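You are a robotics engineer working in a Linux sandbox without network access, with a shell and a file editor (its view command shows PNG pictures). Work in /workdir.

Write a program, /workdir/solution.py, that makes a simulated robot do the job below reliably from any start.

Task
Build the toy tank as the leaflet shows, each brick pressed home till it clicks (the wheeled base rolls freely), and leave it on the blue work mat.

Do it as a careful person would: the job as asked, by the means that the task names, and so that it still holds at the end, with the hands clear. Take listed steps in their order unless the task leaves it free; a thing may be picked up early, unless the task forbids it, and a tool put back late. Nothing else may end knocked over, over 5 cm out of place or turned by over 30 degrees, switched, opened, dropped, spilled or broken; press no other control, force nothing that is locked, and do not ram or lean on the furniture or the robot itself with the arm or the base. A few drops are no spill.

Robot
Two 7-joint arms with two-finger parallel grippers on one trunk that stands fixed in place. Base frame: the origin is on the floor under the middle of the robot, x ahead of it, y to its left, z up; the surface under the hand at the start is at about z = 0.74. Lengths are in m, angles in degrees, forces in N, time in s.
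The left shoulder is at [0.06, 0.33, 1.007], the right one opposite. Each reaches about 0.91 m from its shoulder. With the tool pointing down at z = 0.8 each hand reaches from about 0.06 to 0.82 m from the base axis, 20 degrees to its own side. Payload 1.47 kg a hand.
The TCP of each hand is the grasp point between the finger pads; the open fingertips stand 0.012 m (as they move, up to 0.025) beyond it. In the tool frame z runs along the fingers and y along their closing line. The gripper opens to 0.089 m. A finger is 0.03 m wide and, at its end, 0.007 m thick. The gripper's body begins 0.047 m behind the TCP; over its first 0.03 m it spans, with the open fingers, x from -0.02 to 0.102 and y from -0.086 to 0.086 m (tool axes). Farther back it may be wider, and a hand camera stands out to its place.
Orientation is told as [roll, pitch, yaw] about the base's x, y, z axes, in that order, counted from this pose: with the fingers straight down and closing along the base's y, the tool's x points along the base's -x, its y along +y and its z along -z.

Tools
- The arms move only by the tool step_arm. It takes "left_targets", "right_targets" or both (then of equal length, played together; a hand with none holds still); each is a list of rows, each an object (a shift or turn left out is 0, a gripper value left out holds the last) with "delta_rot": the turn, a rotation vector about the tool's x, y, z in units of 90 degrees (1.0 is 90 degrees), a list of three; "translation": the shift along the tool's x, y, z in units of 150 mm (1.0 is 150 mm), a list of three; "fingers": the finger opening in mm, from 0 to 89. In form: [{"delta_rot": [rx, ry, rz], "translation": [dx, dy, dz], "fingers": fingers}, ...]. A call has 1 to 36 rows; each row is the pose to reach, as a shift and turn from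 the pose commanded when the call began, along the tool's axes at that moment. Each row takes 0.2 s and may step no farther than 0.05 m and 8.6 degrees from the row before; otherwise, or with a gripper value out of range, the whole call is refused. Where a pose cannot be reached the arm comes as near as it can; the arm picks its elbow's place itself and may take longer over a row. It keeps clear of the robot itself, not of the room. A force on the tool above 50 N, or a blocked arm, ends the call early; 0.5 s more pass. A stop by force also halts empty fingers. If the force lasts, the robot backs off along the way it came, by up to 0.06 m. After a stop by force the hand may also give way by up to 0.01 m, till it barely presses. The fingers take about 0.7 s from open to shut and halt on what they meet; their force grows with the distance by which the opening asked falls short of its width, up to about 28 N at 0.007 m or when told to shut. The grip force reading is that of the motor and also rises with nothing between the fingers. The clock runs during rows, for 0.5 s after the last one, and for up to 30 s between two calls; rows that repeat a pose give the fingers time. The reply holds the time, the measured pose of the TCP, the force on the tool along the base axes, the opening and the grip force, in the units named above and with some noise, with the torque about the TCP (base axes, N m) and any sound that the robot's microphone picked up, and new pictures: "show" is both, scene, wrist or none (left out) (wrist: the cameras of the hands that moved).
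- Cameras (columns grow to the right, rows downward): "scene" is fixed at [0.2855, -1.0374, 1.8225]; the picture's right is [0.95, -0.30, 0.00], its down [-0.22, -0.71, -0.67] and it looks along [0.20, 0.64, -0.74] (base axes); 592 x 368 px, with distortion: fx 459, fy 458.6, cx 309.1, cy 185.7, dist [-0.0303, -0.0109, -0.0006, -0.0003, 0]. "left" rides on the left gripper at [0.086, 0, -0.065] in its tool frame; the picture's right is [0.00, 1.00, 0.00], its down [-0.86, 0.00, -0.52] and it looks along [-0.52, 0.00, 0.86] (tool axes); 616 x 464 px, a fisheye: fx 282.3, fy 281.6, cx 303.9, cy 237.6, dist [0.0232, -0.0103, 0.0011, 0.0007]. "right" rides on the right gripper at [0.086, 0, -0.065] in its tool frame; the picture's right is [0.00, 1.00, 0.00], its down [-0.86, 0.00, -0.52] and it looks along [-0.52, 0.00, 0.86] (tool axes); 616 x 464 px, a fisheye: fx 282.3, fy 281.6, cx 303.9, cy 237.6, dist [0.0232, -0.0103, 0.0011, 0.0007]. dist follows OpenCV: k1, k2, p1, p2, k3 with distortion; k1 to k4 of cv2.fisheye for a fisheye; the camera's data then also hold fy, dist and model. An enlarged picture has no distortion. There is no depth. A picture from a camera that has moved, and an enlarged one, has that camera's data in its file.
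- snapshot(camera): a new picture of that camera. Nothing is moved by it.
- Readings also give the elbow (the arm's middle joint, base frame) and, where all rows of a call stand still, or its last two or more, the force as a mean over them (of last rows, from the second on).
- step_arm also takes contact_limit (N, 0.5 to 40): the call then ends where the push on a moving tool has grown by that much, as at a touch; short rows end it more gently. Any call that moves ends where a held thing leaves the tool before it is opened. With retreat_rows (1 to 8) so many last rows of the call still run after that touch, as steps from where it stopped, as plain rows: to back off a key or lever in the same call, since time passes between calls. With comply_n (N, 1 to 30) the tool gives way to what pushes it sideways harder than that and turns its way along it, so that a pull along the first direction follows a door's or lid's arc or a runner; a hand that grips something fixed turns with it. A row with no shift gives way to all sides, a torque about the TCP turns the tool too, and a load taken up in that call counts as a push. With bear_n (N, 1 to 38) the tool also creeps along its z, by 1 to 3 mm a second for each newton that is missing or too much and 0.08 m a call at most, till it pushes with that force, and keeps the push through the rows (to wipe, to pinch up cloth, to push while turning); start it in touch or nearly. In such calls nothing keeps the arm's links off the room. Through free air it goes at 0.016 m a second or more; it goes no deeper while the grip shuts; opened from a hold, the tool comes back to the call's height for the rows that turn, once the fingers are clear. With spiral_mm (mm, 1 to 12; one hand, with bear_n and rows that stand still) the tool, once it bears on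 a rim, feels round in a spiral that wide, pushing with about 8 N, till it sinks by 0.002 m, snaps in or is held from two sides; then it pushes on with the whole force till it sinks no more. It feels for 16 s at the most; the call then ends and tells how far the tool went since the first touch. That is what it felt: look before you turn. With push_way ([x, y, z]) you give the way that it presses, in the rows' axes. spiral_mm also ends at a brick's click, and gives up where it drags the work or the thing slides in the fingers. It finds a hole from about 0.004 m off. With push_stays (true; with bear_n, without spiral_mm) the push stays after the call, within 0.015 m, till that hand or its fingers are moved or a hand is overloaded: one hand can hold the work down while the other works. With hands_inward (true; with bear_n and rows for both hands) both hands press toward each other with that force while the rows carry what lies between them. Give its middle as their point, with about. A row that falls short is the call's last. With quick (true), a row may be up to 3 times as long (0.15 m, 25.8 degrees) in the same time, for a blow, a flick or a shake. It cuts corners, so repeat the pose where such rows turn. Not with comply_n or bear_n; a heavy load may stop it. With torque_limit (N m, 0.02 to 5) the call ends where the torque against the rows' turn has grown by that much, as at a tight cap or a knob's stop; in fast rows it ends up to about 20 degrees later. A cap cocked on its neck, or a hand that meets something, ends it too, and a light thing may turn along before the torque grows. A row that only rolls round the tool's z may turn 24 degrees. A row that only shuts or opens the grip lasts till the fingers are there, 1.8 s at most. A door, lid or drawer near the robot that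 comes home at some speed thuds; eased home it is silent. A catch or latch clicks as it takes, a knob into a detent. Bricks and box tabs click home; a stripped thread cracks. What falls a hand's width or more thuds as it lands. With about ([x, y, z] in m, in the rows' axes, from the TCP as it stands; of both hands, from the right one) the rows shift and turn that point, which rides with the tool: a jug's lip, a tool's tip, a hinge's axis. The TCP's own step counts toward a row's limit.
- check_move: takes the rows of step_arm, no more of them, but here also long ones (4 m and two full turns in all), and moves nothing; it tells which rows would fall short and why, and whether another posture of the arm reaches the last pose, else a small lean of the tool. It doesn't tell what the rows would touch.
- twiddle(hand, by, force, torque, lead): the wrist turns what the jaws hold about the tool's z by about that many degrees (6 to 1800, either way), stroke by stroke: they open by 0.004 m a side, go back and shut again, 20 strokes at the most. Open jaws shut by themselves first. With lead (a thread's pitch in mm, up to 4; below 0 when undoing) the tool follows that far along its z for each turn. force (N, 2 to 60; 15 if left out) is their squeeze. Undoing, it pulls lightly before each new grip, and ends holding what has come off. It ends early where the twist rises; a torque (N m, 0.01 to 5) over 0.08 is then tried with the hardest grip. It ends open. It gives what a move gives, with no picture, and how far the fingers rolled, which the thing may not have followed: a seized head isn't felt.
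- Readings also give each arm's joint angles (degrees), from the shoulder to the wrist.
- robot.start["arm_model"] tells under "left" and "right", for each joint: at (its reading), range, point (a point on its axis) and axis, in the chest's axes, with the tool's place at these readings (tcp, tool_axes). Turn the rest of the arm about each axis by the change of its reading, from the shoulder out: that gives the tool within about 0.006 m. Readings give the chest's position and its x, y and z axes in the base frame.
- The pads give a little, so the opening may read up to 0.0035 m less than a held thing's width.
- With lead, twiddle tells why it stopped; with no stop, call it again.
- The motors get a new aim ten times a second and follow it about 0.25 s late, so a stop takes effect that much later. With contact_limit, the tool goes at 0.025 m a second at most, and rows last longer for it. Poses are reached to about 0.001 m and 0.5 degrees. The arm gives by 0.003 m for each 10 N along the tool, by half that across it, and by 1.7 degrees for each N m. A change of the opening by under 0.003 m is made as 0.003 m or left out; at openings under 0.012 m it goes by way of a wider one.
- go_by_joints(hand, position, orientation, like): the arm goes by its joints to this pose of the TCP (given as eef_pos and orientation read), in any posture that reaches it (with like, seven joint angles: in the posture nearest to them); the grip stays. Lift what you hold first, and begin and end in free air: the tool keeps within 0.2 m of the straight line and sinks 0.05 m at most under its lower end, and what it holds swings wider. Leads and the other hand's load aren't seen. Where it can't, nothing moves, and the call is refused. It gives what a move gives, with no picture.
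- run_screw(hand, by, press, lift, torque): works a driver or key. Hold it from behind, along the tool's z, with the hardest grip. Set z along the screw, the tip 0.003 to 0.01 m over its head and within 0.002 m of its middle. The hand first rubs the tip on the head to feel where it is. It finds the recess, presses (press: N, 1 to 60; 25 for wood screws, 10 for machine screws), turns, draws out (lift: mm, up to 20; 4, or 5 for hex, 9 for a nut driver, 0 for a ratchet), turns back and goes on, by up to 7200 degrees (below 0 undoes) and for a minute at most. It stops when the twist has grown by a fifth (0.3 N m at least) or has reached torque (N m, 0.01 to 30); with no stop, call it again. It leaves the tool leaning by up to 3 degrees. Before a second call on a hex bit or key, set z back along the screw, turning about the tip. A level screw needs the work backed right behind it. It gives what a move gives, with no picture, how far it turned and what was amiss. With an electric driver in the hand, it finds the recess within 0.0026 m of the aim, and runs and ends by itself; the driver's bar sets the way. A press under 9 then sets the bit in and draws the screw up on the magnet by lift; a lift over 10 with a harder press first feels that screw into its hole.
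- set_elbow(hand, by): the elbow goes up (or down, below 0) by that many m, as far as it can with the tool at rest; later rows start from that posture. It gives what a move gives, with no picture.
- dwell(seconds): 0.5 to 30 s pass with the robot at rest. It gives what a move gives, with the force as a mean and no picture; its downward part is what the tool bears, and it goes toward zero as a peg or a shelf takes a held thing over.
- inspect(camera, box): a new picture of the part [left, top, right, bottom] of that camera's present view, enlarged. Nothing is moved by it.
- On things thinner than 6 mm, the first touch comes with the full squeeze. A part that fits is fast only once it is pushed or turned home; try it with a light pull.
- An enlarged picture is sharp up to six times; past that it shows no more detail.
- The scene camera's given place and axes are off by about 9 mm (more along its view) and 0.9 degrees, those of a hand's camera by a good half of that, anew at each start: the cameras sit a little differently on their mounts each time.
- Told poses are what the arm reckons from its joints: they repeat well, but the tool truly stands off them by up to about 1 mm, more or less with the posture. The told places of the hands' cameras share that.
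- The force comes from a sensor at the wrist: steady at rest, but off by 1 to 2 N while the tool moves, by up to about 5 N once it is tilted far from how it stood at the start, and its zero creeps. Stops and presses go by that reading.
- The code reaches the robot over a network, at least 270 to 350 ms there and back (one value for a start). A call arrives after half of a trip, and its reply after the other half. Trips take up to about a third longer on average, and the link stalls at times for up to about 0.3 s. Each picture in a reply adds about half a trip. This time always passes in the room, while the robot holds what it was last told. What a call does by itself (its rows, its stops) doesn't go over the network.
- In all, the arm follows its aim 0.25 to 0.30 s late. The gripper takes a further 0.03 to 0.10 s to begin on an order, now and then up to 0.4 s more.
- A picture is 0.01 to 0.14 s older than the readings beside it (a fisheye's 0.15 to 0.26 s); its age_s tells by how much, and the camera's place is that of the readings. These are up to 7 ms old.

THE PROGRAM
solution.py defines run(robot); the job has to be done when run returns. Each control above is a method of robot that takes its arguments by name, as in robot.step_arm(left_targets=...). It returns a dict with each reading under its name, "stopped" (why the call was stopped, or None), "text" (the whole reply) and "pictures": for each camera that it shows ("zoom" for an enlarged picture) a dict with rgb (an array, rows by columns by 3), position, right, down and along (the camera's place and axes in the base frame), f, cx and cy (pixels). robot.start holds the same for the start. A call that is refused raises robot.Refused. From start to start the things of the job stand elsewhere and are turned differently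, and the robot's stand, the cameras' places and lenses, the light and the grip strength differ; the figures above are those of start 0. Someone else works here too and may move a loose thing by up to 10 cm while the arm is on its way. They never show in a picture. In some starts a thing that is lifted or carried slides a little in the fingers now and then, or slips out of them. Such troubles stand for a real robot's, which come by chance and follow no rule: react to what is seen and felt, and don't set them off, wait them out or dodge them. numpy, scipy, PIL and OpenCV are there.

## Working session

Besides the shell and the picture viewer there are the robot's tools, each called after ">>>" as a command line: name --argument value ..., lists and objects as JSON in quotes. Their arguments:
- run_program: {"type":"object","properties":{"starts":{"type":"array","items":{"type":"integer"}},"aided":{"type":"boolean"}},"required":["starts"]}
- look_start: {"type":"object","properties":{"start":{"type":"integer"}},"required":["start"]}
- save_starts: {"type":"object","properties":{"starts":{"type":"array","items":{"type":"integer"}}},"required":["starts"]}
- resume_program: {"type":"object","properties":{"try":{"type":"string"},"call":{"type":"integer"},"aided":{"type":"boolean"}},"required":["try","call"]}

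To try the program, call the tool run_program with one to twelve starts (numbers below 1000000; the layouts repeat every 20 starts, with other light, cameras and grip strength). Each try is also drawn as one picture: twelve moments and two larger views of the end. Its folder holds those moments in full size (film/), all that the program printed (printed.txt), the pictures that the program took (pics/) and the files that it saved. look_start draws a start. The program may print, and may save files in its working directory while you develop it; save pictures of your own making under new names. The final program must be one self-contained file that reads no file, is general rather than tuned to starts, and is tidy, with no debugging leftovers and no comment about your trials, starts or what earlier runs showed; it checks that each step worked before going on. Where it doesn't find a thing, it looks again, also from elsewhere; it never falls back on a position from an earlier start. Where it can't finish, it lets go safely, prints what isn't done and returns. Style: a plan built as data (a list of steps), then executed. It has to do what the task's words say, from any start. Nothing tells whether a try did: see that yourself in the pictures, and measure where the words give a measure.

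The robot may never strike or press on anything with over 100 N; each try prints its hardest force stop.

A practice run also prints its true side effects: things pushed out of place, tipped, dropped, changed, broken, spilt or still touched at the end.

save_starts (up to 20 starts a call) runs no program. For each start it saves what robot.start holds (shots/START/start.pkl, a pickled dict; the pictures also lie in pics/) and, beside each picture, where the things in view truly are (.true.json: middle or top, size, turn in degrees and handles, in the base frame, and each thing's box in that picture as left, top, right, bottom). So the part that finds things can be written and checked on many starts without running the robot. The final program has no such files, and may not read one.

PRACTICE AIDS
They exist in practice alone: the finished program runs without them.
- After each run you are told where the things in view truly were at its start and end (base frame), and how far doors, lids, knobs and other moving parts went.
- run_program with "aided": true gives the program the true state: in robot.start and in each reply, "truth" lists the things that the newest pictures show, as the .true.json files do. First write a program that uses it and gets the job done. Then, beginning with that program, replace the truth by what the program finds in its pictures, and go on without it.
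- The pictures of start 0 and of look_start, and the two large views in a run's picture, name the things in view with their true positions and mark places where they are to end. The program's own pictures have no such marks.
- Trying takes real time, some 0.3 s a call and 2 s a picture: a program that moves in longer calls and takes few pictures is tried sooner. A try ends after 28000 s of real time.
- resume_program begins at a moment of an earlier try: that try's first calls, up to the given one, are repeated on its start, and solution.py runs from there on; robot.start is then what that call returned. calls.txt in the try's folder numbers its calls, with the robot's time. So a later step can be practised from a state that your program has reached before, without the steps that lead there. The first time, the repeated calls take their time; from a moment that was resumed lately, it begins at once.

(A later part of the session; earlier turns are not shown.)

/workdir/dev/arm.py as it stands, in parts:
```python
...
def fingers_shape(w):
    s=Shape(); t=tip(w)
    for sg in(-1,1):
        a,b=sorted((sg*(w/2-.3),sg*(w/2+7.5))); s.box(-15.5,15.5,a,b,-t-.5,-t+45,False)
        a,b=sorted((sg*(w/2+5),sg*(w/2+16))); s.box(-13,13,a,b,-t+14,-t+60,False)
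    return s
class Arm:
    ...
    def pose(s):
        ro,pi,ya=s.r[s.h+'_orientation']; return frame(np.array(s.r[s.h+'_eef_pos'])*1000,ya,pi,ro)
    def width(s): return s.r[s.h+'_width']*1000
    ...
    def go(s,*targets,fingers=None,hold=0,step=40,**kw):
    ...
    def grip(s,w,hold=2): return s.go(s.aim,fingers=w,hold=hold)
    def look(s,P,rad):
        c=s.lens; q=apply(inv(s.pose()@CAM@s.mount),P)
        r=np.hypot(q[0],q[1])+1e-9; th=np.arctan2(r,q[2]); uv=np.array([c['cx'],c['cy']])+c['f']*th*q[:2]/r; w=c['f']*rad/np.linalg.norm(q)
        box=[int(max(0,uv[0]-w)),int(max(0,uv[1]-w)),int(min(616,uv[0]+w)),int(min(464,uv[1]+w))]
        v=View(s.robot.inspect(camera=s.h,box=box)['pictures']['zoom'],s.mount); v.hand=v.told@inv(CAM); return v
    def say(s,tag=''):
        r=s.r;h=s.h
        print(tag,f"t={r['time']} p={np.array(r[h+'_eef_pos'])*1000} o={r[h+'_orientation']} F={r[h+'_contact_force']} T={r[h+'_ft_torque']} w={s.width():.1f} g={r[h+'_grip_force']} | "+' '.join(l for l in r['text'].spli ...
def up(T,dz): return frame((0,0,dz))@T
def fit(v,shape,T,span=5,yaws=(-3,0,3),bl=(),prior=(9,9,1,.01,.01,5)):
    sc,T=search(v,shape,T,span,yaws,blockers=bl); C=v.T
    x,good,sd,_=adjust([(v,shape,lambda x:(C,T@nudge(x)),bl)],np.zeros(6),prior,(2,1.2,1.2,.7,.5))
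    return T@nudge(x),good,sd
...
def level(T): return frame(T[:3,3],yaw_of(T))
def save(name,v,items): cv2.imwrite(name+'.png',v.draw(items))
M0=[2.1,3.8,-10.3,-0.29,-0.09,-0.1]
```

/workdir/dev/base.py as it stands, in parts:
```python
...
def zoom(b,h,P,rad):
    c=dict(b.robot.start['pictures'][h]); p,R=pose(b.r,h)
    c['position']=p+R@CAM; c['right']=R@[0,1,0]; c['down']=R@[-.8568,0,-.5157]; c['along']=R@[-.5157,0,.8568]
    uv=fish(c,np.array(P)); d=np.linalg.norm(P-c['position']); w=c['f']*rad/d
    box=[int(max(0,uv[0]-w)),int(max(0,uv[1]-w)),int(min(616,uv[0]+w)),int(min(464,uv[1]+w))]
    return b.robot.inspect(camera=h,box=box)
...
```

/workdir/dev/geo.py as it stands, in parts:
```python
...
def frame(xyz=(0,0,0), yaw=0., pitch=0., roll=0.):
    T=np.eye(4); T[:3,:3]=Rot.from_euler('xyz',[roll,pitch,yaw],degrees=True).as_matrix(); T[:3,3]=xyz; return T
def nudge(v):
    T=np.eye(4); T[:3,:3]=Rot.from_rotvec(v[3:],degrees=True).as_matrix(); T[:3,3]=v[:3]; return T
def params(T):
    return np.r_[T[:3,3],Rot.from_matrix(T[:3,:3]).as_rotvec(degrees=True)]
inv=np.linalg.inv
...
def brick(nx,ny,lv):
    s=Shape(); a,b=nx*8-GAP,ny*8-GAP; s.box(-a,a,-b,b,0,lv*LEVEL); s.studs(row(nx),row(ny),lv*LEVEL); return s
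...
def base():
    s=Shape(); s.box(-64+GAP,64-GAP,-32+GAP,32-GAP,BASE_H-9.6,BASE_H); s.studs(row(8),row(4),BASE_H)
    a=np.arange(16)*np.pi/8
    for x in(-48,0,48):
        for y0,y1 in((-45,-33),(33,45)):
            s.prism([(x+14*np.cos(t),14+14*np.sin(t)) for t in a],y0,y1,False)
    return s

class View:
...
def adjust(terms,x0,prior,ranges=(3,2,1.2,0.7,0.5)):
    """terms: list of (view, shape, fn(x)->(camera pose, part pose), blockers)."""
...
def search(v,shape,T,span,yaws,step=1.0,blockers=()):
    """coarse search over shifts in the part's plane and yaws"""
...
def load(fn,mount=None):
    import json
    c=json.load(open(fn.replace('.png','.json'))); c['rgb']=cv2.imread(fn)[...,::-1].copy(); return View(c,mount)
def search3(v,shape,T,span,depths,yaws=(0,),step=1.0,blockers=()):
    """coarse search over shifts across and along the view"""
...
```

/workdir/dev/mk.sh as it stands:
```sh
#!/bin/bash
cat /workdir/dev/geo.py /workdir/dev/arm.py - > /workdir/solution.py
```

>>> resume_program --try "runs/009_start0" --call 10

```text
start 0: the program ran to its end; ended at 97 s after 66 calls; force stops 0; side effects: show tank is still touched; picture: runs/014_start0/film.png
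truly, at the start (base frame, m): blue work mat top [0.55, -0.05, 0.742], turned -90.0 degrees; dark grey wheeled base middle [0.597, -0.353, 0.758], turned -108.0 degrees; black two-by-six building plate middle [0.627, 0.261, 0.745], turned -118.0 degrees; black two-by-six building plate middle [0.474, 0.16, 0.745], turned -174.0 degrees; black two-by-six building plate middle [0.407, -0.54, 0.745], turned -137.0 degrees; green two-by-six brick middle [0.494, 0.366, 0.752], turned 10.0 degrees; green two-by-six brick middle [0.46, 0.25, 0.752], turned -108.0 degrees; yellow round brick middle [0.404, 0.291, 0.752], turned 81.0 degrees; yellow round brick middle [0.372, -0.111, 0.752], turned 147.0 degrees; green two-by-four sloped brick middle [0.758, 0.2, 0.752], turned 133.0 degrees; beige two-by-four building plate middle [0.468, -0.423, 0.745], turned 150.0 degrees; grey round brick middle [0.586, 0.146, 0.752], turned -159.0 degrees; light green two-by-four sloped brick middle [0.365, 0.051, 0.752], turned -152.0 degrees; light green two-by-four brick middle [0.499, 0.54, 0.752], turned -86.0 degrees; brown round brick middle [0.567, -0.241, 0.752], turned 120.0 degrees; dark grey one-by-eight brick middle [0.383, -0.33, 0.752], turned 70.0 degrees
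truly, at the end (base frame, m): blue work mat top [0.55, -0.05, 0.742], turned -90.0 degrees; dark grey wheeled base middle [0.597, -0.353, 0.758], turned -108.0 degrees; black two-by-six building plate middle [0.627, 0.261, 0.745], turned -118.0 degrees; black two-by-six building plate middle [0.474, 0.16, 0.745], turned -174.0 degrees; black two-by-six building plate middle [0.595, -0.351, 0.786], turned 162.0 degrees; green two-by-six brick middle [0.494, 0.366, 0.752], turned 10.0 degrees; green two-by-six brick middle [0.46, 0.25, 0.752], turned -108.0 degrees; yellow round brick middle [0.404, 0.291, 0.752], turned 81.0 degrees; yellow round brick middle [0.372, -0.111, 0.752], turned 147.0 degrees; green two-by-four sloped brick middle [0.758, 0.2, 0.752], turned 133.0 degrees; beige two-by-four building plate middle [0.468, -0.423, 0.745], turned 150.0 degrees; grey round brick middle [0.586, 0.146, 0.752], turned -159.0 degrees; light green two-by-four sloped brick middle [0.365, 0.051, 0.752], turned -152.0 degrees; light green two-by-four brick middle [0.499, 0.54, 0.752], turned -86.0 degrees; brown round brick middle [0.567, -0.241, 0.752], turned 120.0 degrees; dark grey one-by-eight brick middle [0.383, -0.33, 0.752], turned 70.0 degrees
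  base moved [ 0.3 -0.1  0. ]
-1.2  (-1.76 -1.77 4.32 |0.6 2.7) (-1.73 -1.86 4.32 |-0.2 2.5) (-0.88 -1.91 4.12 |-0.5 2.8) (-0.75 -1.97 4.12 |-0.6 2.5) (-0.02 -1.32 4.12 |-0.4 3.0) (-0.08 -1.44 4.12 |-0.3 3.1) (0.58 -1.54 4.12 |-0.8 2.8) (1.60 -1.43 4.22 |-1.1 2.8) (1.69 -1.40 4.22 |-0.9 3.0)
  base moved [-0.12 -0.24  0.01]
-0.8  (-1.51 -1.27 4.22 |-0.1 2.5) (-1.48 -1.37 4.22 |-0.6 2.8) (-0.59 -1.51 4.22 |-0.7 3.2) (-0.50 -1.48 4.22 |-1.0 2.5) (0.18 -0.63 4.12 |-0.3 3.1) (0.18 -0.63 4.12 |-0.5 3.1) (0.93 -0.70 4.02 |-0.8 3.2) (1.91 -0.81 4.02 |-1.0 2.9) (2.04 -0.87 4.02 |-0.7 3.1)
  base moved [ 0.08  0.11 -0.03]
-0.5  (-0.76 -1.33 4.12 |0.9 3.1) (-0.76 -1.33 4.12 |0.9 2.9) (-0.73 -0.79 4.12 |-0.6 2.8) (0.22 -0.80 4.12 |-1.0 2.8) (0.32 -0.77 4.12 |-0.9 2.8) (0.76 -0.52 4.22 |-1.0 2.6) (0.76 -0.52 4.22 |-1.0 3.1) (1.52 -0.91 4.22 |-0.9 2.9) (1.61 -0.88 4.22 |-0.9 2.9)
  base moved [-0.02 -0.1   0.03]
-0.2  (-1.05 -0.60 4.22 |-0.2 3.3) (-1.05 -0.60 4.22 |-0.3 3.0) (-1.05 -0.60 4.22 |-0.4 3.1) (-0.07 -0.70 4.02 |-0.7 3.0) (-0.07 -0.70 4.02 |-1.1 2.9) (0.75 -0.65 4.32 |-1.0 2.9) (0.78 -0.74 4.32 |-1.0 2.8) (1.48 -0.63 4.12 |-1.0 3.0) (1.48 -0.63 4.12 |-0.9 2.9)
  base moved [-0.2  -0.3  -0.02]
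0.1  (-0.62 -0.87 4.13 |1.5 3.3) (-0.64 0.18 4.13 |-0.4 3.0) (-0.64 -0.14 4.13 |-0.2 2.9) (-0.06 -0.15 4.13 |-0.9 3.0) (-0.06 -0.15 4.13 |-0.9 2.9) (-0.06 -0.15 4.13 |-0.7 2.8) (0.89 -0.16 3.93 |-0.8 2.9) (1.58 -0.36 3.93 |-1.0 3.1) (1.58 -0.36 3.93 |-1.2 2.9)
```

```bash
cd /workdir; cat > /tmp/t2.py <<'EOF'
import sys,re,pickle; sys.path.insert(0,'/workdir/dev')
from geo import *
import glob
np.set_printoptions(precision=2,suppress=True,linewidth=150)
CAM=np.array([[0,.8568,.5157,-86],[1,0,0,0],[0,.5157,-.8568,65],[0,0,0,1.]])
L=[l for l in open('runs/006_start0/printed.txt') if l.startswith('t=')]
for l,f in zip(L,sorted(glob.glob('runs/006_start0/pics/*zoom.png'))):
    p=eval(re.search(r'p=(\[.*?\])',l)[1]);o=eval(re.search(r'o=(\[.*?\])',l)[1])
    G=frame(np.array(p)*1000,o[2],o[1],o[0]); v=load(f); print(params(inv(G)@v.told@inv(CAM)), params(inv(G)@v.told)[:3])
for s in range(8):
    d=pickle.load(open(f'shots/{s}/start.pkl','rb'))
    for h in('left','right'):
        p=d[h+'_eef_pos'];o=d[h+'_orientation'];G=frame(np.array(p)*1000,o[2],o[1],o[0]); v=View(d['pictures'][h]); print(s,h,params(inv(G)@v.told@inv(CAM)),params(inv(G)@v.told)[:3])
EOF
python3 /tmp/t2.py
```

```text
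[-0.04  0.13 -0.28 -0.11 -0.05 -0.07] [-86.1    0.36  64.65]
[-0.02  0.71 -0.19 -0.04 -0.01 -0.04] [-86.03   0.81  64.8 ]
[ 1.35  0.63  0.01 -0.03  0.21  0.15] [-84.41   0.44  65.32]
[-0.82  0.33  0.11 -0.05 -0.14 -0.02] [-86.97   0.41  64.91]
[-1.26  0.13 -0.7  -0.05 -0.18  0.03] [-87.46   0.15  64.03]
[-0.37  1.42 -0.09  0.06 -0.04 -0.04] [-86.41   1.41  64.85]
0 left [ 0.1   0.18 -0.4  -0.04  0.   -0.02] [-85.9    0.25  64.6 ]
0 right [ 0.1   0.8  -0.4  -0.01 -0.    0.02] [-85.9    0.79  64.6 ]
1 left [-0.58 -0.25 -0.47 -0.01 -0.02  0.04] [-86.6   -0.29  64.5 ]
1 right [-0.88 -0.73 -0.37 -0.   -0.02  0.05] [-86.9  -0.8  64.6]
2 left [ 0.37 -0.01 -0.37 -0.09 -0.09 -0.08] [-85.73   0.21  64.5 ]
2 right [ 0.94  0.16 -0.31 -0.   -0.03 -0.06] [-85.09   0.25  64.65]
3 left [ 0.02  0.07 -0.21 -0.03 -0.19 -0.03] [-86.2    0.15  64.5 ]
3 right [ 0.36  0.   -0.09  0.01 -0.14 -0.  ] [-85.8   -0.01  64.7 ]
4 left [-0.71 -0.21 -0.48  0.01 -0.08  0.05] [-86.8  -0.3  64.4]
4 right [-1.12  0.03 -0.09  0.09 -0.07  0.06] [-87.2   -0.15  64.8 ]
5 left [ 0.01  0.51 -0.35  0.06 -0.1  -0.04] [-86.1   0.5  64.5]
5 right [ 0.01  1.16 -0.34  0.06 -0.1  -0.01] [-86.1   1.1  64.5]
6 left [-0.38 -0.61 -0.34  0.09 -0.11  0.06] [-86.5  -0.8  64.5]
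6 right [-0.58 -1.   -0.13  0.07 -0.11  0.04] [-86.7   -1.15  64.7 ]
7 left [-0.65 -0.73 -0.97  0.02  0.04  0.01] [-86.6   -0.77  64.1 ]
7 right [-1.13 -0.59 -0.1   0.04  0.04 -0.02] [-87.09  -0.6   64.95]
```

```bash
cd /workdir; cat > /tmp/t1.py <<'EOF'
import sys,re; sys.path.insert(0,'/workdir/dev')
from geo import *
import glob,time
np.set_printoptions(precision=2,suppress=True,linewidth=150)
CAM=np.array([[0,.8568,.5157,-86],[1,0,0,0],[0,.5157,-.8568,65],[0,0,0,1.]])
fs=sorted(glob.glob('/workdir/runs/005_start0/pics/*zoom.png'))[:3]+sorted(glob.glob('/workdir/runs/006_start0/pics/*zoom.png'))
L=[l for l in open('runs/005_start0/printed.txt') if l.startswith('t=')]+[l for l in open('runs/006_start0/printed.txt') if l.startswith('t=')]
B=base(); vs=[load(f) for f in fs]; Ts=[];Gs=[]
for v,l in zip(vs,L):
    p=eval(re.search(r'p=(\[.*?\])',l)[1]);o=eval(re.search(r'o=(\[.*?\])',l)[1])
    Gs.append(frame(np.array(p)*1000,o[2],o[1],o[0]))
    sc,T=search3(v,B,frame((597,-353,740),-108),12,range(-15,16,3))
    x,good,sd,_=adjust([(v,B,lambda x:(v.told,T@nudge(x)),())],np.zeros(6),[9,9,9,3,3,3],(2,2,1.2,1.2,.7,.5))
    T=T@nudge(x); Ts.append(T)
from scipy.optimize import least_squares
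for Cs in ([v.told for v in vs],[G@CAM for G in Gs]):
  def f(x):
    C=nudge(x[:6]); TB=frame(x[6:9],x[9])@frame((0,0,0))
    H=frame((0,0,32))
    return np.concatenate([params(inv(TB@H)@c@C@inv(v.told)@T@H) for c,v,T in zip(Cs,vs,Ts)]+[x[:6]*0.01])
  s=least_squares(f,np.r_[np.zeros(6),597,-353,740,-108]); print(s.x,s.cost);print(s.fun.reshape(-1,6)[:-1,:3].T)
EOF
python3 /tmp/t1.py
```

```text
[   2.46    4.22  -10.03   -0.18   -0.2     0.12  597.31 -352.57  739.77 -107.87] 1.7241064570669211
[[ 0.22  0.19  0.43  0.15  0.26 -0.78 -0.01 -0.11 -0.35]
 [ 0.01  0.33  0.18 -0.04  0.15 -0.54  0.15 -0.16 -0.08]
 [ 0.09  0.87 -0.33 -0.14  0.23 -0.67  0.26 -0.12 -0.19]]
[   2.61    4.04  -10.04   -0.21   -0.32    0.23  596.92 -353.43  739.82 -108.01] 1.104560199564048
[[-0.06  0.35  0.13 -0.58  0.21 -0.34 -0.27  0.1   0.47]
 [-0.05  0.02  0.02 -0.04  0.28 -0.42 -0.06  0.01  0.25]
 [-0.07  0.33  0.06  0.06  0.36 -0.64  0.06 -0.05 -0.11]]
```

```bash
cd /workdir; python3 - <<'EOF'
s=open('dev/arm.py').read()
s=s.replace("v.hand=v.told@inv(CAM); return v","v.hand=s.pose(); v.told=v.hand@CAM; v.T=v.told@s.mount; return v")
s=s.replace("M0=[2.1,3.8,-10.3,-0.29,-0.09,-0.1]","M0=[2.6,4.05,-10.04,-0.21,-0.32,0.23]")
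open('dev/arm.py','w').write(s)
EOF
dev/mk.sh <<'EOF'
def run(robot):
    a=Arm(robot,'right',M0); PL=brick(6,2,1); B=base()
    TB=frame((597,-353.4,740.2),-107.75); Hp=nudge(np.array([1.81,0.02,-28.12,0.04,-0.1,0.38]))
    goal=TB@frame((0,0,32),-90)
    def off(): return params(inv(goal)@a.pose()@Hp)
    def see():
        nonlocal TB,goal,Hp
        v=a.look(goal[:3,3]+[0,0,10],70); F=(v.hand,fingers_shape(a.width()))
        Th,g1,sd=fit(v,PL,v.hand@Hp,2,(0,),[F],(9,9,.05,1,1,2)); Hp=inv(v.hand)@Th
        TB[2,3]=740.15
        TB,g2,sd=fit(v,B,TB,3,(0,),[F,(Th,PL)],(9,9,.05,.01,.01,3))
        old=goal; goal=level(TB)@frame((0,0,32),-90); print('  base moved',params(inv(old)@goal)[[0,1,5]],params(Hp))
    for dy in (-1.2,-0.9,-0.6,-0.3,0,0.3):
        see()
        g=goal@frame((-0.5,dy,0))
        a.go(up(g,8)@inv(Hp),up(g,5.3)@inv(Hp),hold=2)
        a.go(up(a.aim,-3.5),hold=2); s=''
        for i in range(9):
            o=off(); s+=' (%.2f %.2f %.2f)'%(*o[:3],)
            if o[2]<3.3: print(dy,s); a.go(a.aim,hold=2); see(); print(off()); return
            a.go(a.aim@frame((.45,0,0)),hold=1)
        print(dy,s)
        a.go(up(a.aim,6),hold=1)
EOF
```

```text
(no output)
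```

>>> resume_program --try "runs/009_start0" --call 10

```text
start 0: the program ran to its end; ended at 75 s after 48 calls; force stops 0; side effects: show tank is still touched; picture: runs/015_start0/film.png
truly, at the start (base frame, m): blue work mat top [0.55, -0.05, 0.742], turned -90.0 degrees; dark grey wheeled base middle [0.597, -0.353, 0.758], turned -108.0 degrees; black two-by-six building plate middle [0.627, 0.261, 0.745], turned -118.0 degrees; black two-by-six building plate middle [0.474, 0.16, 0.745], turned -174.0 degrees; black two-by-six building plate middle [0.407, -0.54, 0.745], turned -137.0 degrees; green two-by-six brick middle [0.494, 0.366, 0.752], turned 10.0 degrees; green two-by-six brick middle [0.46, 0.25, 0.752], turned -108.0 degrees; yellow round brick middle [0.404, 0.291, 0.752], turned 81.0 degrees; yellow round brick middle [0.372, -0.111, 0.752], turned 147.0 degrees; green two-by-four sloped brick middle [0.758, 0.2, 0.752], turned 133.0 degrees; beige two-by-four building plate middle [0.468, -0.423, 0.745], turned 150.0 degrees; grey round brick middle [0.586, 0.146, 0.752], turned -159.0 degrees; light green two-by-four sloped brick middle [0.365, 0.051, 0.752], turned -152.0 degrees; light green two-by-four brick middle [0.499, 0.54, 0.752], turned -86.0 degrees; brown round brick middle [0.567, -0.241, 0.752], turned 120.0 degrees; dark grey one-by-eight brick middle [0.383, -0.33, 0.752], turned 70.0 degrees
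truly, at the end (base frame, m): blue work mat top [0.55, -0.05, 0.742], turned -90.0 degrees; dark grey wheeled base middle [0.598, -0.352, 0.758], turned -108.0 degrees; black two-by-six building plate middle [0.627, 0.261, 0.745], turned -118.0 degrees; black two-by-six building plate middle [0.474, 0.16, 0.745], turned -174.0 degrees; black two-by-six building plate middle [0.598, -0.352, 0.781], turned 162.0 degrees; green two-by-six brick middle [0.494, 0.366, 0.752], turned 10.0 degrees; green two-by-six brick middle [0.46, 0.25, 0.752], turned -108.0 degrees; yellow round brick middle [0.404, 0.291, 0.752], turned 81.0 degrees; yellow round brick middle [0.372, -0.111, 0.752], turned 147.0 degrees; green two-by-four sloped brick middle [0.758, 0.2, 0.752], turned 133.0 degrees; beige two-by-four building plate middle [0.468, -0.423, 0.745], turned 150.0 degrees; grey round brick middle [0.586, 0.146, 0.752], turned -159.0 degrees; light green two-by-four sloped brick middle [0.365, 0.051, 0.752], turned -152.0 degrees; light green two-by-four brick middle [0.499, 0.54, 0.752], turned -86.0 degrees; brown round brick middle [0.567, -0.241, 0.752], turned 120.0 degrees; dark grey one-by-eight brick middle [0.383, -0.33, 0.752], turned 70.0 degrees
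  base moved [ 0.03 -0.02 -0.33] [  1.76  -0.16 -28.12   0.1    0.15   0.11]
-1.2  (-1.18 -1.53 4.34) (-1.18 -1.53 4.34) (-1.24 -1.66 4.34) (-0.48 -1.73 4.14) (-0.39 -1.69 4.14) (0.47 -1.73 4.14) (0.47 -1.73 4.14) (1.07 -1.64 4.14) (2.14 -1.71 4.14)
  base moved [ 0.21 -0.91 -0.02] [  1.8   -0.17 -28.12   0.15   0.17  -0.06]
-0.9  (-1.13 -0.98 4.04) (-1.13 -0.98 4.04) (-1.13 -0.98 4.04) (-0.69 -1.05 4.24) (-0.69 -1.05 4.24) (0.20 -1.18 4.14) (0.20 -1.18 4.14) (1.18 -1.28 4.14) (1.18 -1.28 4.14)
  base moved [ 0.2  -0.37 -0.  ] [  1.79  -0.19 -28.12   0.21   0.15  -0.06]
-0.6  (-1.38 -0.97 4.02) (-1.38 -0.97 4.02) (-1.45 -1.10 4.02) (-0.74 -1.17 4.22) (-0.74 -1.17 4.22) (-0.07 -0.32 3.92) (-0.07 -0.32 3.92) (0.78 -0.35 4.12) (0.78 -0.35 4.12)
  base moved [-0.36  0.6   0.02] [  1.81  -0.14 -28.12   0.19   0.22  -0.09]
-0.3  (-1.58 -0.45 3.92) (-1.55 -0.55 3.92) (-1.55 -0.55 3.92) (-0.05 -0.46 3.22)
  base moved [-0.08 -0.5   0.09] [  1.76  -0.23 -28.13   0.25   0.19  -0.04]
[-0.01 -0.05  3.23 -0.05  0.29  0.05]
```

```bash
cd /workdir
dev/mk.sh <<'EOF'
import pickle
def run(robot):
    out=[]
    for h,ys,park in (('right',(60,-140,-340),(330,-480,1000)),('left',(620,440,260),(330,520,1000))):
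        a=Arm(robot,h)
        if h=='left': a.r=last
        for i,y in enumerate(ys):
            a.go(frame((520,y-40,1000),-90),hold=2,fingers=89,show='wrist'); out.append(('wide',h,a.pose(),a.width(),a.r['pictures'][h],a.r[h+'_joint angles']))
            if i==2-2*(h=='left'):
                for w in (89,30):
                    a.grip(w,4); z=robot.inspect(camera=h,box=[130,250,480,440] if w==89 else [214,215,394,395]); out.append(('fingers',h,a.pose(),a.width(),z['pictures']['zoom'],None))
        a.go(frame(park,-90),hold=1); last=a.r; a.say()
    out.append(('scene',None,None,None,robot.snapshot(camera='scene')['pictures']['scene'],None))
    pickle.dump(out,open('out.pkl','wb'))
EOF
```

```text
(no output)
```

>>> run_program --starts '[0,2,3,4,6,9,12,19]'

```text
start 0: the program ran to its end; ended at 32 s after 17 calls; force stops 0; side effects: none; picture: runs/016_start0/film.png
truly, at the start (base frame, m): blue work mat top [0.55, -0.05, 0.742], turned -90.0 degrees; dark grey wheeled base middle [0.597, -0.353, 0.758], turned -108.0 degrees; black two-by-six building plate middle [0.627, 0.261, 0.745], turned -118.0 degrees; black two-by-six building plate middle [0.474, 0.16, 0.745], turned -174.0 degrees; black two-by-six building plate middle [0.407, -0.54, 0.745], turned -137.0 degrees; green two-by-six brick middle [0.494, 0.366, 0.752], turned 10.0 degrees; green two-by-six brick middle [0.46, 0.25, 0.752], turned -108.0 degrees; yellow round brick middle [0.404, 0.291, 0.752], turned 81.0 degrees; yellow round brick middle [0.372, -0.111, 0.752], turned 147.0 degrees; green two-by-four sloped brick middle [0.758, 0.2, 0.752], turned 133.0 degrees; beige two-by-four building plate middle [0.468, -0.423, 0.745], turned 150.0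 degrees; grey round brick middle [0.586, 0.146, 0.752], turned -159.0 degrees; light green two-by-four sloped brick middle [0.365, 0.051, 0.752], turned -152.0 degrees; light green two-by-four brick middle [0.499, 0.54, 0.752], turned -86.0 degrees; brown round brick middle [0.567, -0.241, 0.752], turned 120.0 degrees; dark grey one-by-eight brick middle [0.383, -0.33, 0.752], turned 70.0 degrees
truly, at the end (base frame, m): blue work mat top [0.55, -0.05, 0.742], turned -90.0 degrees; dark grey wheeled base middle [0.597, -0.353, 0.758], turned -108.0 degrees; black two-by-six building plate middle [0.627, 0.261, 0.745], turned -118.0 degrees; black two-by-six building plate middle [0.474, 0.16, 0.745], turned -174.0 degrees; black two-by-six building plate middle [0.407, -0.54, 0.745], turned -137.0 degrees; green two-by-six brick middle [0.494, 0.366, 0.752], turned 10.0 degrees; green two-by-six brick middle [0.46, 0.25, 0.752], turned -108.0 degrees; yellow round brick middle [0.404, 0.291, 0.752], turned 81.0 degrees; yellow round brick middle [0.372, -0.111, 0.752], turned 147.0 degrees; green two-by-four sloped brick middle [0.758, 0.2, 0.752], turned 133.0 degrees; beige two-by-four building plate middle [0.468, -0.423, 0.745], turned 150.0 degrees; grey round brick middle [0.586, 0.146, 0.752], turned -159.0 degrees; light green two-by-four sloped brick middle [0.365, 0.051, 0.752], turned -152.0 degrees; light green two-by-four brick middle [0.499, 0.54, 0.752], turned -86.0 degrees; brown round brick middle [0.567, -0.241, 0.752], turned 120.0 degrees; dark grey one-by-eight brick middle [0.383, -0.33, 0.752], turned 70.0 degrees
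 t=15.5 p=[ 329.4 -479.5  999. ] o=[-0.1, 0.1, -89.9] F=[0.1, 0.2, 0.0] T=[-0.01, 0.02, 0.01] w=30.4 g=0.0 | 
 t=31.9 p=[329.6 520.  999.7] o=[0.0, -0.1, -89.9] F=[-0.1, -0.2, 0.0] T=[0.04, -0.01, 0.02] w=88.4 g=0.1 |

start 2: the program ran to its end; ended at 37 s after 17 calls; force stops 0; side effects: pressed on gift gondola with the arm or base; picture: runs/016_start2/film.png
truly, at the start (base frame, m): blue work mat top [0.45, -0.1, 0.742], turned -90.0 degrees; dark grey wheeled base middle [0.613, -0.382, 0.758], turned 103.0 degrees; black two-by-six building plate middle [0.534, 0.212, 0.745], turned 10.0 degrees; black two-by-six building plate middle [0.346, 0.199, 0.745], turned -105.0 degrees; black two-by-six building plate middle [0.296, -0.335, 0.745], turned 125.0 degrees; green two-by-six brick middle [0.329, 0.314, 0.752], turned -99.0 degrees; green two-by-six brick middle [0.463, 0.082, 0.752], turned -179.0 degrees; yellow round brick middle [0.334, 0.453, 0.752], turned 101.0 degrees; yellow round brick middle [0.372, -0.383, 0.752], turned -85.0 degrees; green two-by-four sloped brick middle [0.286, -0.016, 0.752], turned -95.0 degrees; beige two-by-four building plate middle [0.457, -0.551, 0.745], turned -159.0 degrees; grey round brick middle [0.249, 0.202, 0.752], turned 117.0 degrees; light green two-by-four sloped brick middle [0.48, -0.4, 0.752], turned 79.0 degrees; light green two-by-four brick middle [0.263, 0.107, 0.752], turned -76.0 degrees; brown round brick middle [0.265, -0.437, 0.752], turned -130.0 degrees; dark grey one-by-eight brick middle [0.264, -0.143, 0.752], turned 130.0 degrees
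truly, at the end (base frame, m): blue work mat top [0.45, -0.1, 0.742], turned -90.0 degrees; dark grey wheeled base middle [0.613, -0.382, 0.758], turned 103.0 degrees; black two-by-six building plate middle [0.534, 0.212, 0.745], turned 10.0 degrees; black two-by-six building plate middle [0.346, 0.199, 0.745], turned -105.0 degrees; black two-by-six building plate middle [0.296, -0.335, 0.745], turned 125.0 degrees; green two-by-six brick middle [0.329, 0.314, 0.752], turned -99.0 degrees; green two-by-six brick middle [0.463, 0.082, 0.752], turned -179.0 degrees; yellow round brick middle [0.372, -0.383, 0.752], turned -85.0 degrees; green two-by-four sloped brick middle [0.286, -0.016, 0.752], turned -95.0 degrees; beige two-by-four building plate middle [0.457, -0.551, 0.745], turned -159.0 degrees; grey round brick middle [0.249, 0.202, 0.752], turned 117.0 degrees; light green two-by-four sloped brick middle [0.48, -0.4, 0.752], turned 79.0 degrees; light green two-by-four brick middle [0.263, 0.107, 0.752], turned -76.0 degrees; brown round brick middle [0.265, -0.437, 0.752], turned -130.0 degrees; dark grey one-by-eight brick middle [0.264, -0.143, 0.752], turned 130.0 degrees; light green one-by-three brick middle [0.427, 0.219, 0.752], turned -80.0 degrees
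 t=15.8 p=[ 329.5 -479.7  999.6] o=[0.0, 0.1, -89.9] F=[-0.1, -0.1, -0.1] T=[0.02, -0.02, 0.0] w=29.6 g=0.0 | 
 t=36.0 p=[ 271.   397.  1019.5] o=[1.2, -0.2, -63.3] F=[0.0, 0.0, -0.1] T=[0.0, 0.0, 0.01] w=88.7 g=0.1 | the left upper arm leant on something, up to 17 N hardest press of base, trunk or arm so far: 215 N stops so far: 3 stopped in row 8 (left hand): the arm was blocked (upper arm on something outside); the commanded pose is now the measured one

start 3: the program ran to its end; ended at 33 s after 17 calls; force stops 0; side effects: none; picture: runs/016_start3/film.png
truly, at the start (base frame, m): blue work mat top [0.55, -0.15, 0.742], turned -90.0 degrees; dark grey wheeled base middle [0.654, -0.408, 0.758], turned 161.0 degrees; black two-by-six building plate middle [0.526, 0.368, 0.745], turned 159.0 degrees; black two-by-six building plate middle [0.533, 0.252, 0.745], turned -70.0 degrees; black two-by-six building plate middle [0.392, -0.118, 0.746], turned 36.0 degrees; green two-by-six brick middle [0.66, 0.2, 0.752], turned -171.0 degrees; green two-by-six brick middle [0.502, 0.076, 0.752], turned -94.0 degrees; yellow round brick middle [0.376, 0.229, 0.752], turned 95.0 degrees; yellow round brick middle [0.409, -0.511, 0.752], turned -36.0 degrees; green two-by-four sloped brick middle [0.456, 0.25, 0.752], turned 25.0 degrees; beige two-by-four building plate middle [0.494, -0.632, 0.745], turned -76.0 degrees; grey round brick middle [0.647, 0.253, 0.752], turned 128.0 degrees; light green two-by-four sloped brick middle [0.518, -0.351, 0.752], turned -172.0 degrees; light green two-by-four brick middle [0.427, 0.15, 0.752], turned 174.0 degrees; brown round brick middle [0.621, -0.537, 0.752], turned 52.0 degrees; dark grey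 one-by-eight brick middle [0.442, -0.318, 0.752], turned -58.0 degrees
truly, at the end (base frame, m): blue work mat top [0.55, -0.15, 0.742], turned -90.0 degrees; dark grey wheeled base middle [0.654, -0.408, 0.758], turned 161.0 degrees; black two-by-six building plate middle [0.526, 0.368, 0.745], turned 159.0 degrees; black two-by-six building plate middle [0.533, 0.252, 0.745], turned -70.0 degrees; black two-by-six building plate middle [0.392, -0.118, 0.746], turned 36.0 degrees; green two-by-six brick middle [0.66, 0.2, 0.752], turned -171.0 degrees; green two-by-six brick middle [0.502, 0.076, 0.752], turned -94.0 degrees; yellow round brick middle [0.376, 0.229, 0.752], turned 95.0 degrees; yellow round brick middle [0.409, -0.511, 0.752], turned -36.0 degrees; green two-by-four sloped brick middle [0.456, 0.25, 0.752], turned 25.0 degrees; beige two-by-four building plate middle [0.494, -0.632, 0.745], turned -76.0 degrees; grey round brick middle [0.647, 0.253, 0.752], turned 128.0 degrees; light green two-by-four sloped brick middle [0.518, -0.351, 0.752], turned -172.0 degrees; light green two-by-four brick middle [0.427, 0.15, 0.752], turned 174.0 degrees; brown round brick middle [0.621, -0.537, 0.752], turned 52.0 degrees; dark grey one-by-eight brick middle [0.442, -0.318, 0.752], turned -58.0 degrees
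 t=16.2 p=[ 329.4 -479.9  999.8] o=[0.0, 0.0, -89.8] F=[0.3, -0.2, -0.5] T=[0.05, 0.05, 0.01] w=29.6 g=0.1 | 
 t=32.2 p=[453.  264.8 992.6] o=[2.2, 1.3, -41.0] F=[0.0, 0.1, -0.3] T=[-0.02, 0.0, 0.0] w=88.4 g=0.1 | the left forearm leant on something, up to 60 N hardest press of base, trunk or arm so far: 60 N stops so far: 4 stopped in row 2 (left hand): the arm was blocked (forearm on something outside); the commanded pose is now the measured one

start 4: the program ran to its end; ended at 33 s after 17 calls; force stops 0; side effects: none; picture: runs/016_start4/film.png
truly, at the start (base frame, m): blue work mat top [0.55, 0.0, 0.742], turned -90.0 degrees; dark grey wheeled base middle [0.605, -0.283, 0.758], turned -70.0 degrees; black two-by-six building plate middle [0.575, 0.434, 0.745], turned 43.0 degrees; black two-by-six building plate middle [0.413, 0.064, 0.747], turned 5.0 degrees; black two-by-six building plate middle [0.534, -0.071, 0.747], turned -51.0 degrees; green two-by-six brick middle [0.392, 0.552, 0.752], turned 46.0 degrees; green two-by-six brick middle [0.641, 0.207, 0.752], turned -58.0 degrees; yellow round brick middle [0.555, 0.209, 0.752], turned 27.0 degrees; yellow round brick middle [0.366, -0.252, 0.752], turned -40.0 degrees; green two-by-four sloped brick middle [0.482, 0.202, 0.752], turned 97.0 degrees; beige two-by-four building plate middle [0.474, -0.363, 0.745], turned 89.0 degrees; grey round brick middle [0.483, 0.369, 0.752], turned 71.0 degrees; light green two-by-four sloped brick middle [0.404, -0.46, 0.752], turned 139.0 degrees; light green two-by-four brick middle [0.756, 0.307, 0.752], turned -50.0 degrees; brown round brick middle [0.556, -0.417, 0.752], turned 46.0 degrees; dark grey one-by-eight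 brick middle [0.362, -0.147, 0.752], turned -72.0 degrees
truly, at the end (base frame, m): blue work mat top [0.55, 0.0, 0.742], turned -90.0 degrees; dark grey wheeled base middle [0.605, -0.283, 0.758], turned -70.0 degrees; black two-by-six building plate middle [0.575, 0.434, 0.745], turned 43.0 degrees; black two-by-six building plate middle [0.413, 0.064, 0.747], turned 5.0 degrees; black two-by-six building plate middle [0.534, -0.071, 0.747], turned -51.0 degrees; green two-by-six brick middle [0.392, 0.552, 0.752], turned 46.0 degrees; green two-by-six brick middle [0.641, 0.207, 0.752], turned -58.0 degrees; yellow round brick middle [0.555, 0.209, 0.752], turned 27.0 degrees; yellow round brick middle [0.366, -0.252, 0.752], turned -40.0 degrees; green two-by-four sloped brick middle [0.482, 0.202, 0.752], turned 97.0 degrees; beige two-by-four building plate middle [0.474, -0.363, 0.745], turned 89.0 degrees; grey round brick middle [0.483, 0.369, 0.752], turned 71.0 degrees; light green two-by-four sloped brick middle [0.404, -0.46, 0.752], turned 139.0 degrees; light green two-by-four brick middle [0.756, 0.307, 0.752], turned -50.0 degrees; brown round brick middle [0.556, -0.417, 0.752], turned 46.0 degrees; dark grey one-by-eight brick middle [0.362, -0.147, 0.752], turned -72.0 degrees
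 t=15.4 p=[ 330.1 -479.9  999.3] o=[0.1, -0.1, -90.0] F=[0.1, 0.3, -0.1] T=[-0.04, 0.02, -0.01] w=29.5 g=0.0 | 
 t=32.1 p=[329.9 519.6 999.8] o=[0.1, -0.2, -89.9] F=[0.0, -0.2, -0.2] T=[0.03, 0.0, 0.0] w=88.7 g=0.1 |

start 6: the program ran to its end; ended at 33 s after 17 calls; force stops 0; side effects: none; picture: runs/016_start6/film.png
truly, at the start (base frame, m): blue work mat top [0.55, 0.0, 0.742], turned -90.0 degrees; dark grey wheeled base middle [0.619, -0.326, 0.758], turned -12.0 degrees; black two-by-six building plate middle [0.646, 0.464, 0.745], turned 162.0 degrees; black two-by-six building plate middle [0.497, 0.239, 0.745], turned 91.0 degrees; black two-by-six building plate middle [0.344, -0.182, 0.745], turned -74.0 degrees; green two-by-six brick middle [0.541, 0.383, 0.752], turned -77.0 degrees; green two-by-six brick middle [0.396, 0.212, 0.752], turned -165.0 degrees; yellow round brick middle [0.382, 0.443, 0.752], turned -113.0 degrees; yellow round brick middle [0.605, -0.447, 0.752], turned 105.0 degrees; green two-by-four sloped brick middle [0.409, 0.332, 0.752], turned 180.0 degrees; beige two-by-four building plate middle [0.378, -0.341, 0.745], turned 159.0 degrees; grey round brick middle [0.381, 0.028, 0.752], turned 51.0 degrees; light green two-by-four sloped brick middle [0.548, -0.219, 0.752], turned 57.0 degrees; light green two-by-four brick middle [0.49, 0.541, 0.752], turned -7.0 degrees; brown round brick middle [0.627, -0.208, 0.752], turned -76.0 degrees; dark grey one-by-eight brick middle [0.435, -0.223, 0.752], turned 116.0 degrees
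truly, at the end (base frame, m): blue work mat top [0.55, 0.0, 0.742], turned -90.0 degrees; dark grey wheeled base middle [0.619, -0.326, 0.758], turned -12.0 degrees; black two-by-six building plate middle [0.646, 0.464, 0.745], turned 162.0 degrees; black two-by-six building plate middle [0.497, 0.239, 0.745], turned 91.0 degrees; black two-by-six building plate middle [0.344, -0.182, 0.745], turned -74.0 degrees; green two-by-six brick middle [0.541, 0.383, 0.752], turned -77.0 degrees; green two-by-six brick middle [0.396, 0.212, 0.752], turned -165.0 degrees; yellow round brick middle [0.382, 0.443, 0.752], turned -113.0 degrees; yellow round brick middle [0.605, -0.447, 0.752], turned 105.0 degrees; green two-by-four sloped brick middle [0.409, 0.332, 0.752], turned 180.0 degrees; beige two-by-four building plate middle [0.378, -0.341, 0.745], turned 159.0 degrees; grey round brick middle [0.381, 0.028, 0.752], turned 51.0 degrees; light green two-by-four sloped brick middle [0.548, -0.219, 0.752], turned 57.0 degrees; brown round brick middle [0.627, -0.208, 0.752], turned -76.0 degrees; dark grey one-by-eight brick middle [0.435, -0.223, 0.752], turned 116.0 degrees; light green one-by-three brick middle [0.341, 0.405, 0.752], turned 74.0 degrees
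 t=16.0 p=[ 329.5 -479.7  999.1] o=[0.0, 0.0, -90.2] F=[0.0, -0.1, -0.2] T=[0.02, 0.0, 0.0] w=29.7 g=0.1 | 
 t=32.7 p=[329.4 520.  999.7] o=[0.0, -0.1, -90.0] F=[-0.1, 0.0, 0.0] T=[0.0, -0.02, 0.01] w=88.4 g=0.0 |

start 9: the program ran to its end; ended at 34 s after 17 calls; force stops 0; side effects: none; picture: runs/016_start9/film.png
truly, at the start (base frame, m): blue work mat top [0.6, -0.05, 0.742], turned -90.0 degrees; dark grey wheeled base middle [0.654, -0.375, 0.758], turned 160.0 degrees; black two-by-six building plate middle [0.616, 0.202, 0.745], turned -4.0 degrees; black two-by-six building plate middle [0.429, 0.089, 0.745], turned -11.0 degrees; black two-by-six building plate middle [0.603, -0.236, 0.745], turned 115.0 degrees; green two-by-six brick middle [0.687, 0.127, 0.752], turned 36.0 degrees; green two-by-six brick middle [0.654, 0.271, 0.752], turned -164.0 degrees; yellow round brick middle [0.438, -0.244, 0.752], turned 162.0 degrees; yellow round brick middle [0.719, -0.244, 0.752], turned -118.0 degrees; green two-by-four sloped brick middle [0.545, 0.407, 0.752], turned -19.0 degrees; beige two-by-four building plate middle [0.468, -0.412, 0.745], turned -13.0 degrees; grey round brick middle [0.47, -0.097, 0.752], turned 10.0 degrees; light green two-by-four sloped brick middle [0.416, -0.038, 0.752], turned -63.0 degrees; light green two-by-four brick middle [0.466, 0.372, 0.752], turned 112.0 degrees; brown round brick middle [0.423, -0.101, 0.752], turned 15.0 degrees; dark grey one-by-eight brick middle [0.483, -0.282, 0.752], turned -94.0 degrees
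truly, at the end (base frame, m): blue work mat top [0.6, -0.05, 0.742], turned -90.0 degrees; dark grey wheeled base middle [0.654, -0.375, 0.758], turned 160.0 degrees; black two-by-six building plate middle [0.616, 0.202, 0.745], turned -4.0 degrees; black two-by-six building plate middle [0.429, 0.089, 0.745], turned -11.0 degrees; black two-by-six building plate middle [0.603, -0.236, 0.745], turned 115.0 degrees; green two-by-six brick middle [0.687, 0.127, 0.752], turned 36.0 degrees; green two-by-six brick middle [0.654, 0.271, 0.752], turned -164.0 degrees; yellow round brick middle [0.438, -0.244, 0.752], turned 162.0 degrees; yellow round brick middle [0.719, -0.244, 0.752], turned -118.0 degrees; green two-by-four sloped brick middle [0.545, 0.407, 0.752], turned -19.0 degrees; beige two-by-four building plate middle [0.468, -0.412, 0.745], turned -13.0 degrees; grey round brick middle [0.47, -0.097, 0.752], turned 10.0 degrees; light green two-by-four sloped brick middle [0.416, -0.038, 0.752], turned -63.0 degrees; light green two-by-four brick middle [0.466, 0.372, 0.752], turned 112.0 degrees; brown round brick middle [0.423, -0.101, 0.752], turned 15.0 degrees; dark grey one-by-eight brick middle [0.483, -0.282, 0.752], turned -94.0 degrees
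 t=16.2 p=[ 329.3 -479.7 1000. ] o=[0.1, 0.2, -90.0] F=[-0.1, -0.1, -0.2] T=[0.02, 0.0, 0.0] w=29.5 g=0.0 | 
 t=33.5 p=[ 329.3  520.3 1000.1] o=[0.0, -0.1, -90.0] F=[0.6, 0.1, -0.2] T=[-0.01, 0.08, 0.0] w=88.7 g=0.0 |

start 12: the program ran to its end; ended at 31 s after 17 calls; force stops 0; side effects: none; picture: runs/016_start12/film.png
truly, at the start (base frame, m): blue work mat top [0.65, -0.1, 0.742], turned -90.0 degrees; dark grey wheeled base middle [0.769, -0.469, 0.758], turned -42.0 degrees; black two-by-six building plate middle [0.726, 0.189, 0.745], turned -3.0 degrees; black two-by-six building plate middle [0.61, 0.047, 0.747], turned 10.0 degrees; black two-by-six building plate middle [0.505, -0.309, 0.745], turned -7.0 degrees; green two-by-six brick middle [0.847, 0.259, 0.752], turned -118.0 degrees; green two-by-six brick middle [0.613, 0.232, 0.752], turned -126.0 degrees; yellow round brick middle [0.611, 0.138, 0.752], turned 78.0 degrees; yellow round brick middle [0.445, -0.185, 0.752], turned -45.0 degrees; green two-by-four sloped brick middle [0.506, 0.197, 0.752], turned -58.0 degrees; beige two-by-four building plate middle [0.623, -0.352, 0.745], turned 24.0 degrees; grey round brick middle [0.689, 0.111, 0.752], turned 133.0 degrees; light green two-by-four sloped brick middle [0.448, -0.08, 0.752], turned 155.0 degrees; light green two-by-four brick middle [0.591, 0.36, 0.752], turned 26.0 degrees; brown round brick middle [0.505, -0.217, 0.752], turned 83.0 degrees; dark grey one-by-eight brick middle [0.584, -0.517, 0.752], turned 55.0 degrees
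truly, at the end (base frame, m): blue work mat top [0.65, -0.1, 0.742], turned -90.0 degrees; dark grey wheeled base middle [0.769, -0.469, 0.758], turned -42.0 degrees; black two-by-six building plate middle [0.726, 0.189, 0.745], turned -3.0 degrees; black two-by-six building plate middle [0.61, 0.047, 0.747], turned 10.0 degrees; black two-by-six building plate middle [0.505, -0.309, 0.745], turned -7.0 degrees; green two-by-six brick middle [0.847, 0.259, 0.752], turned -118.0 degrees; green two-by-six brick middle [0.613, 0.232, 0.752], turned -126.0 degrees; yellow round brick middle [0.611, 0.138, 0.752], turned 78.0 degrees; yellow round brick middle [0.445, -0.185, 0.752], turned -45.0 degrees; green two-by-four sloped brick middle [0.506, 0.197, 0.752], turned -58.0 degrees; beige two-by-four building plate middle [0.623, -0.352, 0.745], turned 24.0 degrees; grey round brick middle [0.689, 0.111, 0.752], turned 133.0 degrees; light green two-by-four sloped brick middle [0.448, -0.08, 0.752], turned 155.0 degrees; light green two-by-four brick middle [0.591, 0.36, 0.752], turned 26.0 degrees; brown round brick middle [0.505, -0.217, 0.752], turned 83.0 degrees; dark grey one-by-eight brick middle [0.584, -0.517, 0.752], turned 55.0 degrees
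 t=16.1 p=[ 329.1 -480.2 1000.1] o=[0.0, -0.2, -90.0] F=[-0.2, 0.1, -0.2] T=[-0.01, -0.03, 0.0] w=29.5 g=0.1 | 
 t=30.1 p=[ 157.2  483.5 1017.2] o=[1.8, -0.8, -56.7] F=[0.1, 0.0, 0.0] T=[-0.01, 0.01, -0.01] w=88.5 g=0.1 | left hand out of reach, approached as far as the arm can: row 9 (row 9: joint 2, 7 at its end (1 is at the shoulder); short by 0.011 m and 0.0 degrees) hardest press of base, trunk or arm so far: 38 N stops so far: 2

start 19: the program ran to its end; ended at 31 s after 17 calls; force stops 0; side effects: none; picture: runs/016_start19/film.png
truly, at the start (base frame, m): blue work mat top [0.65, -0.2, 0.742], turned -90.0 degrees; dark grey wheeled base middle [0.72, -0.576, 0.758], turned 86.0 degrees; black two-by-six building plate middle [0.633, 0.218, 0.745], turned 87.0 degrees; black two-by-six building plate middle [0.626, 0.065, 0.745], turned 146.0 degrees; black two-by-six building plate middle [0.742, -0.408, 0.745], turned 93.0 degrees; green two-by-six brick middle [0.731, 0.234, 0.752], turned -136.0 degrees; green two-by-six brick middle [0.5, -0.154, 0.753], turned -64.0 degrees; yellow round brick middle [0.547, 0.219, 0.752], turned -57.0 degrees; yellow round brick middle [0.605, -0.514, 0.752], turned 136.0 degrees; green two-by-four sloped brick middle [0.484, -0.014, 0.752], turned -174.0 degrees; beige two-by-four building plate middle [0.598, -0.615, 0.745], turned 125.0 degrees; grey round brick middle [0.483, -0.075, 0.752], turned 136.0 degrees; light green two-by-four sloped brick middle [0.488, -0.405, 0.752], turned 39.0 degrees; light green two-by-four brick middle [0.484, 0.183, 0.752], turned -116.0 degrees; brown round brick middle [0.481, -0.311, 0.752], turned -79.0 degrees; dark grey one-by-eight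 brick middle [0.597, -0.418, 0.752], turned -153.0 degrees
truly, at the end (base frame, m): blue work mat top [0.65, -0.2, 0.742], turned -90.0 degrees; dark grey wheeled base middle [0.72, -0.576, 0.758], turned 86.0 degrees; black two-by-six building plate middle [0.633, 0.218, 0.745], turned 87.0 degrees; black two-by-six building plate middle [0.626, 0.065, 0.745], turned 146.0 degrees; black two-by-six building plate middle [0.742, -0.408, 0.745], turned 93.0 degrees; green two-by-six brick middle [0.731, 0.234, 0.752], turned -136.0 degrees; green two-by-six brick middle [0.5, -0.154, 0.753], turned -64.0 degrees; yellow round brick middle [0.547, 0.219, 0.752], turned -57.0 degrees; yellow round brick middle [0.605, -0.514, 0.752], turned 136.0 degrees; green two-by-four sloped brick middle [0.484, -0.014, 0.752], turned -174.0 degrees; beige two-by-four building plate middle [0.598, -0.615, 0.745], turned 125.0 degrees; grey round brick middle [0.483, -0.075, 0.752], turned 136.0 degrees; light green two-by-four sloped brick middle [0.488, -0.405, 0.752], turned 39.0 degrees; light green two-by-four brick middle [0.484, 0.183, 0.752], turned -116.0 degrees; brown round brick middle [0.481, -0.311, 0.752], turned -79.0 degrees; dark grey one-by-eight brick middle [0.597, -0.418, 0.752], turned -153.0 degrees
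 t=16.5 p=[ 329.5 -479.9  999.9] o=[0.1, 0.1, -90.0] F=[0.1, -0.3, 0.1] T=[0.04, 0.01, 0.0] w=29.5 g=0.0 | 
 t=30.4 p=[ 408.9  357.8 1055.7] o=[4.6, -1.7, -50.7] F=[0.4, -0.3, 0.1] T=[0.04, 0.04, 0.01] w=88.3 g=0.0 | the left forearm leant on something, up to 96 N hardest press of base, trunk or arm so far: 86 N stops so far: 4 stopped in row 2 (left hand): the arm was blocked; the commanded pose is now the measured one
```

```bash
cd /workdir; ls runs | tail -9; ls runs/016_start0/pics | head -30
```

```text
015_start0
016_start0
016_start12
016_start19
016_start2
016_start3
016_start4
016_start6
016_start9
000_left.json
000_left.png
000_right.json
000_right.png
000_scene.json
000_scene.png
001_right.json
001_right.png
002_right.json
002_right.png
004_right.json
004_right.png
006_zoom.json
006_zoom.png
009_zoom.json
009_zoom.png
011_left.json
011_left.png
014_zoom.json
014_zoom.png
016_zoom.json
016_zoom.png
017_left.json
017_left.png
019_left.json
019_left.png
022_scene.json
022_scene.png
```

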